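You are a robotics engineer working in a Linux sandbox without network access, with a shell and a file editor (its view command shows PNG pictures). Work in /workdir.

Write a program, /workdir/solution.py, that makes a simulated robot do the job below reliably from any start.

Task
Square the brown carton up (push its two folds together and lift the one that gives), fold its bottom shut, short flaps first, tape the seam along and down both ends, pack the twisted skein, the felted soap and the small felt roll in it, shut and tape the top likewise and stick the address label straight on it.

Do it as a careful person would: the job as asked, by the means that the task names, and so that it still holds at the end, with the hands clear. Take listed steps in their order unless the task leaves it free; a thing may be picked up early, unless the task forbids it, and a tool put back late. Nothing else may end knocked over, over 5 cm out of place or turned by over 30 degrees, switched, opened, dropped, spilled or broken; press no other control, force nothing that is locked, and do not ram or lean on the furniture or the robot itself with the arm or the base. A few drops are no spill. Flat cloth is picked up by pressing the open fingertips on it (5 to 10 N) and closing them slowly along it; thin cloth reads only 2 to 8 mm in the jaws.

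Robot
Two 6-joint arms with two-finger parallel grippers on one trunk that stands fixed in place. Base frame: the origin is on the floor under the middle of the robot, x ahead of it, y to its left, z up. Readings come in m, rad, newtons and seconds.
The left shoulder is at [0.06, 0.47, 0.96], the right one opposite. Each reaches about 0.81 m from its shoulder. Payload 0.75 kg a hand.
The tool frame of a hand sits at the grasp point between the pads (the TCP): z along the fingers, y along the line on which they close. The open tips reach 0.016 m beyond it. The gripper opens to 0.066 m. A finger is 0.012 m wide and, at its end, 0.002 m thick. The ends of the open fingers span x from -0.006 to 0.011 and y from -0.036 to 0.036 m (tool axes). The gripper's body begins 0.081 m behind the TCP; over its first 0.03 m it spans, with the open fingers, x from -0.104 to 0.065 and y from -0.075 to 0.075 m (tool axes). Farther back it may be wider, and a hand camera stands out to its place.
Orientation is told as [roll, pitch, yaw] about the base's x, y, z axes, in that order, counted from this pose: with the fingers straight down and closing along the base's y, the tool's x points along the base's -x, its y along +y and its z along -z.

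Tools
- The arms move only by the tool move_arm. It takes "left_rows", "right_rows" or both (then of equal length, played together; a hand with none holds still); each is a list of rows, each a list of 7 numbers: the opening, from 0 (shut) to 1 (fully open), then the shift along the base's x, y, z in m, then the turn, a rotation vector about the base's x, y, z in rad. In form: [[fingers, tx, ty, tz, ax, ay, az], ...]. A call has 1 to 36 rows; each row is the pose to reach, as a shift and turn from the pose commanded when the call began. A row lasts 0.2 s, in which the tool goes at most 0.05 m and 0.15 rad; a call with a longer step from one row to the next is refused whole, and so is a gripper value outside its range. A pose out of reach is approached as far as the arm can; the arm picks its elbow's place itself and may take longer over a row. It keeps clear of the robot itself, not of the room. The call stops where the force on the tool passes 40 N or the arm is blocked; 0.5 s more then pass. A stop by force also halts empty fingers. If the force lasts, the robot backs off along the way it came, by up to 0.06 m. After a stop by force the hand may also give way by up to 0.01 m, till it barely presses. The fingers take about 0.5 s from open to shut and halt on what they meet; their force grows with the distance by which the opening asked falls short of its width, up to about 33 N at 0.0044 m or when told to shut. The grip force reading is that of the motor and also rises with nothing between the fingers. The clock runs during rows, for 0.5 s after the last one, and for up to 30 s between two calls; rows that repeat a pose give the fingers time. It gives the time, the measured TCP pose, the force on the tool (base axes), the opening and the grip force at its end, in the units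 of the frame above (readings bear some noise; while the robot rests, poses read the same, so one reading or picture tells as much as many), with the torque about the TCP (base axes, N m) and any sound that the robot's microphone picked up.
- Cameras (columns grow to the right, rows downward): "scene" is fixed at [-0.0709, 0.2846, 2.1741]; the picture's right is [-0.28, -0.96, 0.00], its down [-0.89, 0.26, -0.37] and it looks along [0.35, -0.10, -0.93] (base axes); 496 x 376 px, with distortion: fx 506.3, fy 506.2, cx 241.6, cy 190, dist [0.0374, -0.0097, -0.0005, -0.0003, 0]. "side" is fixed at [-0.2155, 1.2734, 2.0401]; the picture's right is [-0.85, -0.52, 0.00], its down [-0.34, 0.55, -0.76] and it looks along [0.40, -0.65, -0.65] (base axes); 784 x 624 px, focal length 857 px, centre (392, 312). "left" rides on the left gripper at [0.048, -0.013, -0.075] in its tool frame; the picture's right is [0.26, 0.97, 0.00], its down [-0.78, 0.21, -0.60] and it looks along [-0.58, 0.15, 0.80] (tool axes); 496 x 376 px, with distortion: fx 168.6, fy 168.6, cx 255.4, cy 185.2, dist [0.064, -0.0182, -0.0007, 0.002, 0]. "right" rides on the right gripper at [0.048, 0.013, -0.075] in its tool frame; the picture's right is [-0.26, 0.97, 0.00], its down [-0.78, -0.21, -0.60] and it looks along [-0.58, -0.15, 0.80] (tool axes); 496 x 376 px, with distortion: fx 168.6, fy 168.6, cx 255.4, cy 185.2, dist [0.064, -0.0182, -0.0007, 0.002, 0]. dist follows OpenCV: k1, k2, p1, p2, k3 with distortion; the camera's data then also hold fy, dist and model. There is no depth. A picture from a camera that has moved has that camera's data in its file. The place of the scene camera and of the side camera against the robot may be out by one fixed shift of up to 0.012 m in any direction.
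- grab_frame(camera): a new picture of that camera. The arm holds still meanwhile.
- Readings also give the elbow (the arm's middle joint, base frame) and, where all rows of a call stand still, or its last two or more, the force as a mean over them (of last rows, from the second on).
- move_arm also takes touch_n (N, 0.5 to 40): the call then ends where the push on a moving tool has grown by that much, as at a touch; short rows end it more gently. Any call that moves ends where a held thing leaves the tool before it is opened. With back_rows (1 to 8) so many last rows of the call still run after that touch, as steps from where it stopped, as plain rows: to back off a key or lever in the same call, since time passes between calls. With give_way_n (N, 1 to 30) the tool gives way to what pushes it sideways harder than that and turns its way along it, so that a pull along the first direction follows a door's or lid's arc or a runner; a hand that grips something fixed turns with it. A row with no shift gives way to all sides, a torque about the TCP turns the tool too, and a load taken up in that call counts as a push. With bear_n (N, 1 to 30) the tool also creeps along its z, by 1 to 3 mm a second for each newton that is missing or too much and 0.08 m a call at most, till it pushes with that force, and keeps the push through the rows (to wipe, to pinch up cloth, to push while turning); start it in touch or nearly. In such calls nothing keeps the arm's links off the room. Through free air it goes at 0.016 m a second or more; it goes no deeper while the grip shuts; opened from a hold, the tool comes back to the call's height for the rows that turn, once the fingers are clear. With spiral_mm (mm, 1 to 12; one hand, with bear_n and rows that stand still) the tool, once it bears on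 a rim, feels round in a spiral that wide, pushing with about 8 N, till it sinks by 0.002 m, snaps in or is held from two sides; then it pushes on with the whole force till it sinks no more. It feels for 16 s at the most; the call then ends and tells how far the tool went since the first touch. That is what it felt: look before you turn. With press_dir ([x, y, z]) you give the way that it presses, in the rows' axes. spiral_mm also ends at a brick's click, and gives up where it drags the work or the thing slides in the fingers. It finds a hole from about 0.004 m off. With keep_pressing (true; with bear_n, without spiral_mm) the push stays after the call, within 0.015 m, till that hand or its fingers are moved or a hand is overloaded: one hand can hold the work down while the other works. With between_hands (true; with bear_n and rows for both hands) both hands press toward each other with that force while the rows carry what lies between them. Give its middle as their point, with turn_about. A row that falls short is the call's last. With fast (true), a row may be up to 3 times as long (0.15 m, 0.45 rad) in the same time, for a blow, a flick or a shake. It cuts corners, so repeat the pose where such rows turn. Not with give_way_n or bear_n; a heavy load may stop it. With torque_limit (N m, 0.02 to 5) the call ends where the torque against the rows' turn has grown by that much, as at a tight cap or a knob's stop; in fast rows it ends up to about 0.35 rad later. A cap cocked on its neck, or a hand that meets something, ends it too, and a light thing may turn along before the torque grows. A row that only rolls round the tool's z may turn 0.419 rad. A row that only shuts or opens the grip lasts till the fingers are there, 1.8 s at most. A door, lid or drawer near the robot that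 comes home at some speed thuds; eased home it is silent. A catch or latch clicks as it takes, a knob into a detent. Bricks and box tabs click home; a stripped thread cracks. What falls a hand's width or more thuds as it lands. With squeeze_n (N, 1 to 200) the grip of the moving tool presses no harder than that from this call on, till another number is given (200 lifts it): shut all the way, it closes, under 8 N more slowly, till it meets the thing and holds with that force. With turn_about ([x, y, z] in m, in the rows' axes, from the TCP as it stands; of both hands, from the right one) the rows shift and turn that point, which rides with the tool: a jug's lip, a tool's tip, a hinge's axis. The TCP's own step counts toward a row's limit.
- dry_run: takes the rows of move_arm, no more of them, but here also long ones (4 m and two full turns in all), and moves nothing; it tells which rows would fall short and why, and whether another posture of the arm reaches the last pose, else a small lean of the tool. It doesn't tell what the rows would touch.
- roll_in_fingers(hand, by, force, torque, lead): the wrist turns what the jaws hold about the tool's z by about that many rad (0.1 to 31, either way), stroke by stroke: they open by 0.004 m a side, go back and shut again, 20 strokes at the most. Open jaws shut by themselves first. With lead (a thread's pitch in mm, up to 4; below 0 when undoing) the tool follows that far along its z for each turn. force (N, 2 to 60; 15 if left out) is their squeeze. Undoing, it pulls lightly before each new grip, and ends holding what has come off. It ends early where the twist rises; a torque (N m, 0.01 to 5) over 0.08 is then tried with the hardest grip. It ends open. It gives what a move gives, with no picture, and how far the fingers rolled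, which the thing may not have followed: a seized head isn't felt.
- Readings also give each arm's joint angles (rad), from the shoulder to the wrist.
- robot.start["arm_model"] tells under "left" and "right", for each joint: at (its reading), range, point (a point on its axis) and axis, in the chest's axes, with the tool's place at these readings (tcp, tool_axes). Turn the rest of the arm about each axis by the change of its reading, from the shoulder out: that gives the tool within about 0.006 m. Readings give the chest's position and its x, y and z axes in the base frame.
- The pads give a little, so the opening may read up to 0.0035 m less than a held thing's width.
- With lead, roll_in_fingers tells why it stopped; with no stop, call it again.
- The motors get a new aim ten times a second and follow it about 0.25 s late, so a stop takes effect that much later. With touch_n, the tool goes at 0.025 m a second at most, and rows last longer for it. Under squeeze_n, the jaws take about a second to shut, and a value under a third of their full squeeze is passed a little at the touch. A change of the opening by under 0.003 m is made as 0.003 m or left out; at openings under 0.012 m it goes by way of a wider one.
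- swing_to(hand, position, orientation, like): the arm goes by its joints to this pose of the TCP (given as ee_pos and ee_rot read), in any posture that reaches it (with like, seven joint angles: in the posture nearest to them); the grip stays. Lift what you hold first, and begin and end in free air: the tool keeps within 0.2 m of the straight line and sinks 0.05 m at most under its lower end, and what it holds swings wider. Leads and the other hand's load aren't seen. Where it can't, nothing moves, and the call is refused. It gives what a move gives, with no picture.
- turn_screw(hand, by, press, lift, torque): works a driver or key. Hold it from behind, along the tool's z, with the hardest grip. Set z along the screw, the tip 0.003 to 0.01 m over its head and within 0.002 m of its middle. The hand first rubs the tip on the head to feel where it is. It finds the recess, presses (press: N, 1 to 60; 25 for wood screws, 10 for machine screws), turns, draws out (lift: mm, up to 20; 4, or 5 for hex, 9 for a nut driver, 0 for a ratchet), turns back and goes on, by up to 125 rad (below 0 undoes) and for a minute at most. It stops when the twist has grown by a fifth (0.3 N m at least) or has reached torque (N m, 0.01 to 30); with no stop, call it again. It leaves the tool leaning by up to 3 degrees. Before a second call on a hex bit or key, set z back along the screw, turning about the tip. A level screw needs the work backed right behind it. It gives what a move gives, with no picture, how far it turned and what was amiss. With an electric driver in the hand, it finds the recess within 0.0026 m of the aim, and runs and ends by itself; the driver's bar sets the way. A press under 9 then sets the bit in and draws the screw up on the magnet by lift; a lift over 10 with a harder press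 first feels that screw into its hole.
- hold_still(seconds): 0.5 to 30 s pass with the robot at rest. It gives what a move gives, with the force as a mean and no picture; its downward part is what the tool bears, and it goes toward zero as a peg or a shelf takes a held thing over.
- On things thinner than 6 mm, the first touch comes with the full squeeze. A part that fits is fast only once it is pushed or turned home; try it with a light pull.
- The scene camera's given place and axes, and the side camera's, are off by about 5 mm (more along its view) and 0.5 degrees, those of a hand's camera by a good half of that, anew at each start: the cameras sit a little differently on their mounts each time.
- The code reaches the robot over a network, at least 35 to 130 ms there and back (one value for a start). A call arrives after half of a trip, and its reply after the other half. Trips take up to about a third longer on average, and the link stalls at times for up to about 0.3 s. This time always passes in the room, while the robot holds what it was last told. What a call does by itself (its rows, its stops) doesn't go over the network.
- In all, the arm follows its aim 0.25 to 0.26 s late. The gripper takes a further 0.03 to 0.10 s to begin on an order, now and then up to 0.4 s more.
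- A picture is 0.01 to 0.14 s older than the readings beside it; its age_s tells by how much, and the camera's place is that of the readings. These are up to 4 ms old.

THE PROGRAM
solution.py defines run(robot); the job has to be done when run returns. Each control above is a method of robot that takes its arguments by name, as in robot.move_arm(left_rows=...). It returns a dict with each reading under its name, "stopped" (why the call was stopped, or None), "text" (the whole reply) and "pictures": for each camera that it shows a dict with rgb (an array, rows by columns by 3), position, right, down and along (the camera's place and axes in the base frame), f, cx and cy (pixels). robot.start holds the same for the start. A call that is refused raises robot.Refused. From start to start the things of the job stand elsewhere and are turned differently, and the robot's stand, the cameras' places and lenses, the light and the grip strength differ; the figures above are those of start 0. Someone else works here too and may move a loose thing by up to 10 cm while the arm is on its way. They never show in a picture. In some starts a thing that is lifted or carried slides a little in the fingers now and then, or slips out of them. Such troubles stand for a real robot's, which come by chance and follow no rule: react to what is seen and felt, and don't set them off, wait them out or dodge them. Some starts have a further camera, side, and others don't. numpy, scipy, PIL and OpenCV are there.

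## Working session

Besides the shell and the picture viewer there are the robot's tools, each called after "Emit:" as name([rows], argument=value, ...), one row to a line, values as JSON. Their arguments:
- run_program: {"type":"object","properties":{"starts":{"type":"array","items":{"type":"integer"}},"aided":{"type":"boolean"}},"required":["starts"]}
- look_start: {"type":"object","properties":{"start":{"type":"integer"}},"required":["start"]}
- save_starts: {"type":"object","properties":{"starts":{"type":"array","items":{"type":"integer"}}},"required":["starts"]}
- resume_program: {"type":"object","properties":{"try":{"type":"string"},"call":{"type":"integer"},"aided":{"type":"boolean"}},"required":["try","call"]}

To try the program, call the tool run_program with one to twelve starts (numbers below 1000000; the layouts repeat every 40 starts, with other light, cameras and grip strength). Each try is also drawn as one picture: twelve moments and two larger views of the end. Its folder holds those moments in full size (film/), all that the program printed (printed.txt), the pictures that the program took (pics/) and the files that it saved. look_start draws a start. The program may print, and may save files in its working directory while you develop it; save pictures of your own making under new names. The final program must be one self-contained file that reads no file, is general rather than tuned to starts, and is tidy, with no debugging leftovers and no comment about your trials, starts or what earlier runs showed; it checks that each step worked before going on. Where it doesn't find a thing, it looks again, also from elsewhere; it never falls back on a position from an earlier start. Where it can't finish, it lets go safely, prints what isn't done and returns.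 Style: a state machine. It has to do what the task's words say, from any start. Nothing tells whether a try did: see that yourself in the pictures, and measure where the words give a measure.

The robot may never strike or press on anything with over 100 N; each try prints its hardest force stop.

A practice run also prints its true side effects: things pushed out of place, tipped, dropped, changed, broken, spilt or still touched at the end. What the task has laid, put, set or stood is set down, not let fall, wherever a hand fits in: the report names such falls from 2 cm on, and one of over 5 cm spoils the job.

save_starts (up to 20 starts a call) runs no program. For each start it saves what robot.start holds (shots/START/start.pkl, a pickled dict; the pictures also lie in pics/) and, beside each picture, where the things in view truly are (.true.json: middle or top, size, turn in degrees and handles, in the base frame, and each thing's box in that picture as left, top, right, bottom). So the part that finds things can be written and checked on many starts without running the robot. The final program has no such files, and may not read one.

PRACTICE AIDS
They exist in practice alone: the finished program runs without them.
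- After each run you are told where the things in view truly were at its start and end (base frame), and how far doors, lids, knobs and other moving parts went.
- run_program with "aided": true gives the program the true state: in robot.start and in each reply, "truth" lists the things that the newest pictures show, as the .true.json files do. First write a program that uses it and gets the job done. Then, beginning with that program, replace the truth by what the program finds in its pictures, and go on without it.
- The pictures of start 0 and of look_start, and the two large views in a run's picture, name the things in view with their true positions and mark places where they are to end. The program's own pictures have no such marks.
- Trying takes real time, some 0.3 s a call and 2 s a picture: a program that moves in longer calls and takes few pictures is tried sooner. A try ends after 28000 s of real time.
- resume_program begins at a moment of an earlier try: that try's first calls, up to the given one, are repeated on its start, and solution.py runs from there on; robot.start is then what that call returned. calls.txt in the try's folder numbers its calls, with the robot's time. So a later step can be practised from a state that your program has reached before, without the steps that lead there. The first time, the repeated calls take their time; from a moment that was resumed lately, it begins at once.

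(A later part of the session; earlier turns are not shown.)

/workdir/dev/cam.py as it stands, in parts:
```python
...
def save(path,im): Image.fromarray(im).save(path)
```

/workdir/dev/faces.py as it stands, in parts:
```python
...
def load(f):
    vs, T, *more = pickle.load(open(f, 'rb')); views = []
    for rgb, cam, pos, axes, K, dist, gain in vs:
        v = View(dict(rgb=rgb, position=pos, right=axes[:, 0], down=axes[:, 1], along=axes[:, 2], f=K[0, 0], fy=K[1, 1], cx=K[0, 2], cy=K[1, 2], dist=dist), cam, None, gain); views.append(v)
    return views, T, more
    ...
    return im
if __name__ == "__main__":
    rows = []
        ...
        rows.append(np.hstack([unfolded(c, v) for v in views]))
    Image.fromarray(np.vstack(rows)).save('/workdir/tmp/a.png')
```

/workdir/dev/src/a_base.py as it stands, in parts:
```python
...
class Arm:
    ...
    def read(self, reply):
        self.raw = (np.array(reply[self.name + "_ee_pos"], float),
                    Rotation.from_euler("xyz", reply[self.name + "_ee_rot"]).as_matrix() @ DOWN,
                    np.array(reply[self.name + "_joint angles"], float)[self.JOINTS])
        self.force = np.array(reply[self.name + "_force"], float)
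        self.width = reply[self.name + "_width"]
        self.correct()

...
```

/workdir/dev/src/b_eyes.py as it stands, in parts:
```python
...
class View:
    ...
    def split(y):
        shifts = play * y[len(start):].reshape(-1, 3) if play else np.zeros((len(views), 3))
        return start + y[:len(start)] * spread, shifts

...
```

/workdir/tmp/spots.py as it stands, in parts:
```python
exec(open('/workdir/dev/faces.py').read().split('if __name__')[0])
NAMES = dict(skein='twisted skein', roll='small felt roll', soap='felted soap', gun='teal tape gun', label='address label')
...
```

```bash
cd /workdir && cat > dev/show.py <<'E'
"""show.py 150_125/spot492 ... : raw views side by side"""
exec(open('/workdir/dev/faces.py').read().split('if __name__')[0])
ims = []
for f in sys.argv[1:]:
    a, b = f.split('/'); views, T, more = load(f"/workdir/runs/{a.replace('_', '_start')}/{b}.pkl")
    ims += [v.rgb for v in views]
while len(ims) % 3: ims.append(0 * ims[0])
Image.fromarray(np.vstack([np.hstack(ims[i:i + 3]) for i in range(0, len(ims), 3)])).save('/workdir/tmp/a.png')
E
python3 dev/show.py 150_125/spot492 150_125/spot494; sed -n 421,570p dev/src/b_eyes.py
```

```text
            return np.median(orange[:3]) - np.median(orange[3:][clear[3:]])

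        return np.array([max(contrast(view, *place) for view in views) for place in spots])


def find_carton(cartons, views, flaps, widest):
    """Of the poses that the carton may be in, the one that shows best: its numbers, how well they show, and that pose."""
    fits = []
    for span in (0.0, 0.03, widest):
        fits = [max(fits + [(*carton.fit(views, span, flaps), carton) for carton in cartons], key=lambda fit: fit[1])]
        if fits[0][1] > 0.8:
            break
    return fits[0]


HANDLE, ROLLER, HUB = vec(-0.05, -0.018, 0), vec(0.1415, -0.0505, 0), vec(0.04, 0.0085, 0)


def gun_seat(tilt, twist=0.0, roll=0.0, *slid):
    """The tape gun's origin and axes in the frame of the tool that holds it."""
    axes = rot(Z, twist) @ lean(0, tilt, 180).T @ rot(X, roll)
    return -axes @ (HANDLE + (slid or NONE)), axes


def find_held_gun(view, p, R):
    """The tape gun's seat in the tool at p, R, and how well it shows."""
    def rim(radius, z, angles=range(0, 360, 8)):
        return [(HUB + z * Z + radius * heading(a - 4), HUB + z * Z + radius * heading(a + 4), 1) for a in angles]

    def seated(numbers):
        return moved(moved(shape, *gun_seat(*numbers)), p, R)

    shape = outline(rim(0.0364, 0.0235) + rim(0.053, 0.0235) + rim(0.053, -0.0238, range(140, 200, 6))
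                    + [(vec(-0.144, y, 0.0136), vec(-0.022, y, 0.0136), 20) for y in (-0.0288, -0.0088)]
                    + [(vec(x, -0.025, 0.0136), vec(x, -0.013, 0.0136), 6) for x in (-0.1496, -0.0185)])
    view.robot[:] = 0
    guesses = [(tilt, twist, 0, slid, 0, 0) for tilt in range(10, 61, 3) for twist in range(-15, 16, 3) for slid in (-0.006, 0.002, 0.01)]
    points, tangents, _ = map(np.array, zip(*map(seated, guesses)))
    best = None, -1.0
    for k in np.argsort(-view.match(view.response(3), points, tangents).sum(axis=1))[:40]:
        fit = refine(seated, guesses[k], (8, 5, 2, 0.01, 0.003, 0.005), [view], (0.008, 0.005, 0.003, 0.002, 0.0015))
        best = max(best, fit, key=lambda fit: fit[1])
        if best[1] > 0.785:
            break
    return gun_seat(*best[0]), best[1]


def matches(views):
    """Pairs of bearings to the same features: numbers of the two views and the bearing in each."""
    sift, matcher, features, rows = cv2.SIFT_create(nfeatures=1200, contrastThreshold=0.02), cv2.BFMatcher(), [], []
    for view in views:
        grey = cv2.resize(cv2.cvtColor(view.rgb, cv2.COLOR_RGB2GRAY), None, fx=2, fy=2, interpolation=cv2.INTER_CUBIC)
        spots, codes = sift.detectAndCompute(grey, cv2.resize(1 - view.robot, None, fx=2, fy=2))
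        features.append((view.bearings(np.array([s.pt for s in spots]) / 2 - 0.25), codes) if len(spots) > 10 else None)
    for i, j in itertools.combinations(range(len(views)), 2):
        if features[i] is None or features[j] is None:
            continue
        pairs = [a for a, b in matcher.knnMatch(features[i][1], features[j][1], k=2) if a.distance < 0.7 * b.distance]
        a, b = features[i][0][[m.queryIdx for m in pairs]], features[j][0][[m.trainIdx for m in pairs]]
        good = np.abs(np.cross(a @ views[i].axes.T, b @ views[j].axes.T) @ unit(views[j].position - views[i].position)) < 0.12
        if good.sum() >= 8:
            rows += [(i, j, *x, *y) for x, y in zip(a[good], b[good])][::1 + good.sum() // 50]
    return np.array(rows)


class Eyes:
    """Takes pictures and works out where the cameras and the hands truly are."""

    def __init__(self, hands):
        self.hands = hands
        self.mounts = {camera: np.zeros(6) for camera in ("left", "right", "scene")}
        self.gains = dict.fromkeys(self.mounts, 1.0)

    def look(self, arm=None):
        camera = arm.name if arm else "scene"
        picture = self.hands.robot.grab_frame(camera=camera)["pictures"][camera]
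        return View(picture, camera, arm, self.gains[camera]).place(self.mounts[camera])

    def look_all(self):
        return [self.look(self.hands.L), self.look(self.hands.R), self.look()]

    def calibrate(self, views):
        """Fit joint offsets, camera mounts and the flat carton's place to features and edges; gives that place."""
        arms, pairs, flat = (self.hands.L, self.hands.R), matches(views), flat_carton()
        first, second = pairs[:, 0].astype(int), pairs[:, 1].astype(int)
        per_arm = [0.02] * 3 + [0.07] * 3 + [0.004] * 3 + [0.005] * 3 + [0.003] * 3
        spread = np.array(per_arm * 2 + [0.01] * 3 + [0.012] * 3 + [0.05, 0.05, 10])
        base = np.zeros(len(spread))

        def apply(y):
            x = base + y * spread
            for arm, part in zip(arms, (x[:15], x[15:30])):
                arm.offset, arm.shift, self.mounts[arm.name] = part[:6], part[6:9], part[9:]
            self.mounts["scene"] = x[30:36]
            for view in views:
                view.place(self.mounts[view.camera])
            return x[36:]

        def residuals(y, scale, found=None):
            points = placed(flat, *apply(y))[0]
            places, axes = np.array([v.position for v in views]), np.array([v.axes for v in views])
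            a, b = np.einsum("nij,nj->ni", axes[first], pairs[:, 2:5]), np.einsum("nij,nj->ni", axes[second], pairs[:, 5:])
            na, nb = np.cross(places[second] - places[first], a), np.cross(places[second] - places[first], b)
            parts = [soften((na * b).sum(axis=1) / np.sqrt((na ** 2 + nb ** 2).sum(axis=1)) / 0.003, scale), 2 * y]
            if found:
                gaps = [v.gaps(points[which], planes) for v, (which, planes, _) in zip(views, found)]
                return np.concatenate(parts + [soften(np.concatenate(gaps), scale)])
            drift = [np.mean([v.position - v.given[0] for v in views if v.arm is arm], axis=0) / 0.002 for arm in arms]
            return np.concatenate(parts + drift)

        y = np.zeros(len(spread))
        for scale in (10, 3, 1.5):
            y = least_squares(residuals, y, args=(scale,), max_nfev=8).x
        apply(y)
        base[36:], share = find_flat(views, (0.44, 0.12, -90), 0.24, 48)
        for window in (0.01, 0.006, 0.003, 0.002):
            shape = placed(flat, *apply(y))
            found = [view.edges(shape, window * (1.5 if view.arm is None else 1)) for view in views]
            y = least_squares(residuals, y, args=(1.5, found), max_nfev=5).x
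        place = apply(y)
        for arm in arms:
            arm.correct()
            arm.adopt()
        self.balance(views, place)
        return place, share

    def balance(self, views, place):
        """Even out each camera's brightness and colour cast on the flat carton."""
        face = outline([(vec(-0.1, y, 0.008), vec(0.24, y, 0.008), 16) for y in (-0.09, -0.03, 0.03, 0.09)])
        points, seen = placed(face, *place)[0], {camera: [np.zeros((0, 3))] for camera in self.gains}
        for view in views:
            pixels = view.project(points)
            seen[view.camera].append(view.at(view.rgb, pixels)[view.clear(pixels)])
        for camera, colours in seen.items():
            if sum(map(len, colours)) > 10:
                self.gains[camera] = CARD / np.median(np.vstack(colours), axis=0)
        for view in views:
            view.gain = self.gains[view.camera]


def table_front(views):
    """The x of the table's front edge."""
    xs = np.arange(0.16, 0.45, 0.003)
    points = np.array([[(x, y, TABLE) for y in np.arange(-0.4, 0.5, 0.015)] for x in xs])
    return xs[np.argmax(sum(view.match(view.response(1), points, Y).sum(axis=1) for view in views))]
```

View /workdir/tmp/a.png

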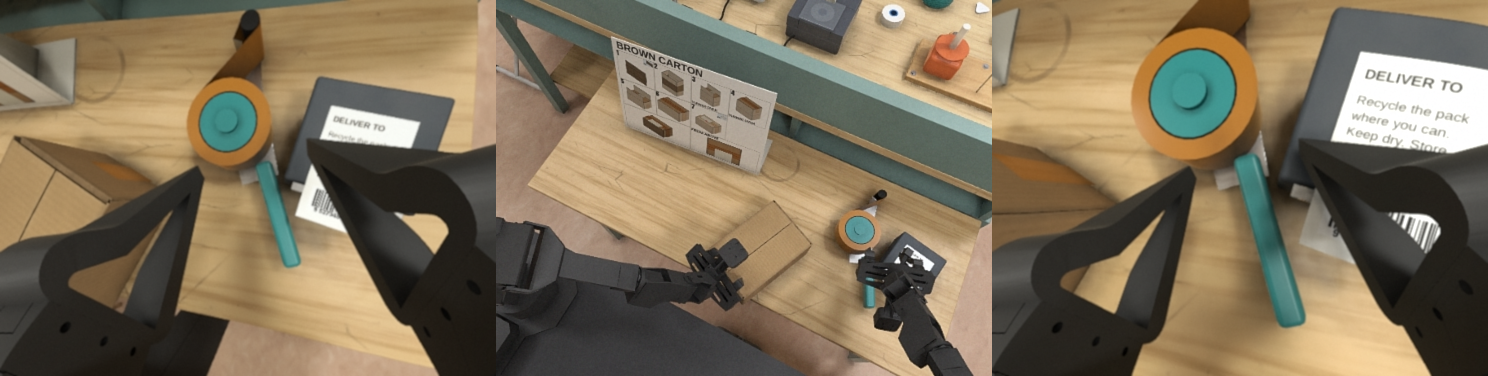

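```bash
cd /workdir && grep -E "^4[4-6] " runs/150_start122/forces.txt | cut -c1-80; grep -E "^4[4-6] " runs/150_start123/forces.txt | cut -c1-80;  grep -E "^4[4-6] " runs/150_start127/forces.txt | cut -c1-80; cat > tmp/q.py <<'E'
exec(open('/workdir/dev/faces.py').read().split('if __name__')[0])
import glob
for f in sorted(glob.glob('/workdir/runs/1[2-5]*/fit*.pkl')):
    if int(f[-7:-4])>125: continue
    import pickle
    try: d=pickle.load(open(f,'rb'))
    except Exception as e: continue
    if d[2]!='lying': continue
    T=d[1]; w=[t['now'] for k,t in T.items() if k.endswith('left wall') or k.endswith('right wall')]
    if w and w[0]<70: print(f[14:], round(90+d[-1][3],1), w[0], [ (k,T[k]['centre']) for k in T if k in('felted soap','twisted skein')])
E
python3 tmp/q.py; grep -l "raised in square" runs/1[2-5]*/log.txt
```

```text
44 0.621 0.475 0.0 2.035 0.066 0.571 -0.908 -7.7 22.8 1.7 0.24 -0.35 0.05 0.688 
45 0.536 0.445 0.0 2.135 0.463 0.428 -1.339 4.4 6.7 -2.6 0.19 0.22 -0.01 0.716 0
46 0.421 0.546 0.0 2.203 1.614 0.572 -2.546 0.1 -0.4 -1.4 -0.12 0.18 0.06 0.775 
44 0.569 0.515 0.0 1.939 0.173 0.649 -1.121 -3.9 23.0 2.0 0.38 0.05 0.06 0.78 0.
45 0.473 0.499 0.0 2.011 0.536 0.56 -1.527 9.2 6.3 -3.4 0.15 0.29 -0.15 0.806 0.
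46 0.382 0.677 0.0 2.03 1.614 0.843 -2.583 -3.7 6.4 3.3 0.25 0.02 -0.14 0.929 0.
44 0.799 0.476 0.0 2.018 0.031 0.56 -0.457 -8.1 19.5 3.3 0.25 0.41 0.02 0.63 0.7
45 0.752 0.431 0.0 2.161 0.337 0.314 -0.78 3.2 1.9 -4.9 0.23 0.17 -0.05 0.668 0.
46 0.642 0.583 0.0 2.34 2.403 0.723 -2.946 -3.5 4.9 3.7 0.21 0.01 -0.1 0.908 0.7
123_start15/fit046.pkl 86.5 2.0 [('twisted skein', [0.321, 0.392, 0.758]), ('felted soap', [0.397, 0.325, 0.756])]
123_start16/fit046.pkl 92.0 2.0 [('twisted skein', [0.344, 0.363, 0.758]), ('felted soap', [0.372, 0.284, 0.756])]
132_start35/fit036.pkl 83.7 2.0 [('twisted skein', [0.315, 0.43, 0.758]), ('felted soap', [0.4, 0.4, 0.756])]
140_start84/fit035.pkl 92.3 2.0 [('twisted skein', [0.376, 0.577, 0.758]), ('felted soap', [0.362, 0.468, 0.756])]
140_start88/fit035.pkl 89.7 2.0 [('twisted skein', [0.377, 0.327, 0.758]), ('felted soap', [0.474, 0.333, 0.756])]
141_start79/fit057.pkl 88.1 2.0 [('twisted skein', [0.359, 0.308, 0.758]), ('felted soap', [0.416, 0.236, 0.756])]
141_start79/fit061.pkl 89.4 2.0 [('twisted skein', [0.359, 0.308, 0.758]), ('felted soap', [0.416, 0.236, 0.756])]
141_start79/fit065.pkl 87.4 2.0 [('twisted skein', [0.359, 0.308, 0.758]), ('felted soap', [0.416, 0.236, 0.756])]
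141_start79/fit075.pkl 88.0 2.0 [('twisted skein', [0.359, 0.308, 0.758]), ('felted soap', [0.416, 0.236, 0.756])]
141_start79/fit079.pkl 87.7 2.0 [('twisted skein', [0.359, 0.308, 0.758]), ('felted soap', [0.416, 0.236, 0.756])]
141_start79/fit089.pkl 89.3 2.0 [('twisted skein', [0.359, 0.308, 0.758]), ('felted soap', [0.416, 0.236, 0.756])]
141_start79/fit093.pkl 85.9 2.0 [('twisted skein', [0.359, 0.308, 0.758]), ('felted soap', [0.416, 0.236, 0.756])]
141_start79/fit103.pkl 87.7 2.0 [('twisted skein', [0.359, 0.308, 0.758]), ('felted soap', [0.416, 0.236, 0.756])]
141_start79/fit107.pkl 86.8 2.0 [('twisted skein', [0.359, 0.308, 0.758]), ('felted soap', [0.416, 0.236, 0.756])]
141_start79/fit117.pkl 88.2 2.0 [('twisted skein', [0.359, 0.308, 0.758]), ('felted soap', [0.416, 0.236, 0.756])]
141_start79/fit121.pkl 91.5 2.0 [('twisted skein', [0.359, 0.308, 0.758]), ('felted soap', [0.416, 0.236, 0.756])]
143_start84/fit035.pkl 92.2 2.0 [('twisted skein', [0.376, 0.577, 0.758]), ('felted soap', [0.362, 0.468, 0.756])]
144_start94/fit036.pkl 92.8 2.0 [('twisted skein', [0.327, 0.544, 0.758]), ('felted soap', [0.476, 0.488, 0.756])]
145_start109/fit035.pkl 87.9 2.0 [('twisted skein', [0.29, 0.398, 0.758]), ('felted soap', [0.423, 0.394, 0.756])]
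145_start113/fit063.pkl 93.4 2.0 [('twisted skein', [0.467, 0.394, 0.758]), ('felted soap', [0.377, 0.339, 0.756])]
145_start113/fit072.pkl 96.2 2.0 [('twisted skein', [0.467, 0.394, 0.758]), ('felted soap', [0.377, 0.339, 0.756])]
146_start115/fit036.pkl 90.4 2.0 [('twisted skein', [0.315, 0.43, 0.758]), ('felted soap', [0.4, 0.4, 0.756])]
146_start118/fit051.pkl 81.2 2.0 [('twisted skein', [0.378, 0.289, 0.758]), ('felted soap', [0.523, 0.261, 0.756])]
146_start118/fit060.pkl 84.7 2.0 [('twisted skein', [0.378, 0.289, 0.758]), ('felted soap', [0.523, 0.261, 0.756])]
147_start106/fit045.pkl 84.8 2.0 [('twisted skein', [0.528, 0.482, 0.758]), ('felted soap', [0.633, 0.456, 0.756])]
147_start146/fit046.pkl 90.0 2.0 [('twisted skein', [0.528, 0.482, 0.758]), ('felted soap', [0.633, 0.456, 0.756])]
150_start122/fit055.pkl 20.6 20.0 [('twisted skein', [0.294, 0.369, 0.758]), ('felted soap', [0.41, 0.369, 0.756])]
150_start122/fit061.pkl 7.1 6.2 [('twisted skein', [0.294, 0.369, 0.758]), ('felted soap', [0.41, 0.369, 0.756])]
150_start122/fit065.pkl 7.0 6.2 [('twisted skein', [0.294, 0.369, 0.758]), ('felted soap', [0.41, 0.369, 0.756])]
150_start122/fit084.pkl 56.1 55.3 [('twisted skein', [0.293, 0.376, 0.758]), ('felted soap', [0.41, 0.369, 0.756])]
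150_start122/fit090.pkl 17.4 16.9 [('twisted skein', [0.292, 0.382, 0.758]), ('felted soap', [0.409, 0.374, 0.756])]
150_start122/fit096.pkl 17.0 16.1 [('twisted skein', [0.292, 0.382, 0.758]), ('felted soap', [0.409, 0.374, 0.756])]
150_start122/fit102.pkl 16.0 15.5 [('twisted skein', [0.292, 0.382, 0.758]), ('felted soap', [0.409, 0.374, 0.756])]
150_start122/fit108.pkl 15.2 14.8 [('twisted skein', [0.292, 0.382, 0.758]), ('felted soap', [0.409, 0.374, 0.756])]
150_start122/fit114.pkl 15.3 14.6 [('twisted skein', [0.292, 0.383, 0.758]), ('felted soap', [0.409, 0.374, 0.756])]
150_start125/fit036.pkl 91.3 2.0 [('twisted skein', [0.352, 0.605, 0.758]), ('felted soap', [0.432, 0.432, 0.756])]
150_start125/fit044.pkl 82.6 2.0 [('twisted skein', [0.352, 0.605, 0.758]), ('felted soap', [0.432, 0.432, 0.756])]
150_start125/fit052.pkl 82.8 2.0 [('twisted skein', [0.352, 0.605, 0.758]), ('felted soap', [0.432, 0.432, 0.756])]
runs/138_start79/log.txt
runs/138_start93/log.txt
runs/140_start79/log.txt
runs/150_start122/log.txt
```

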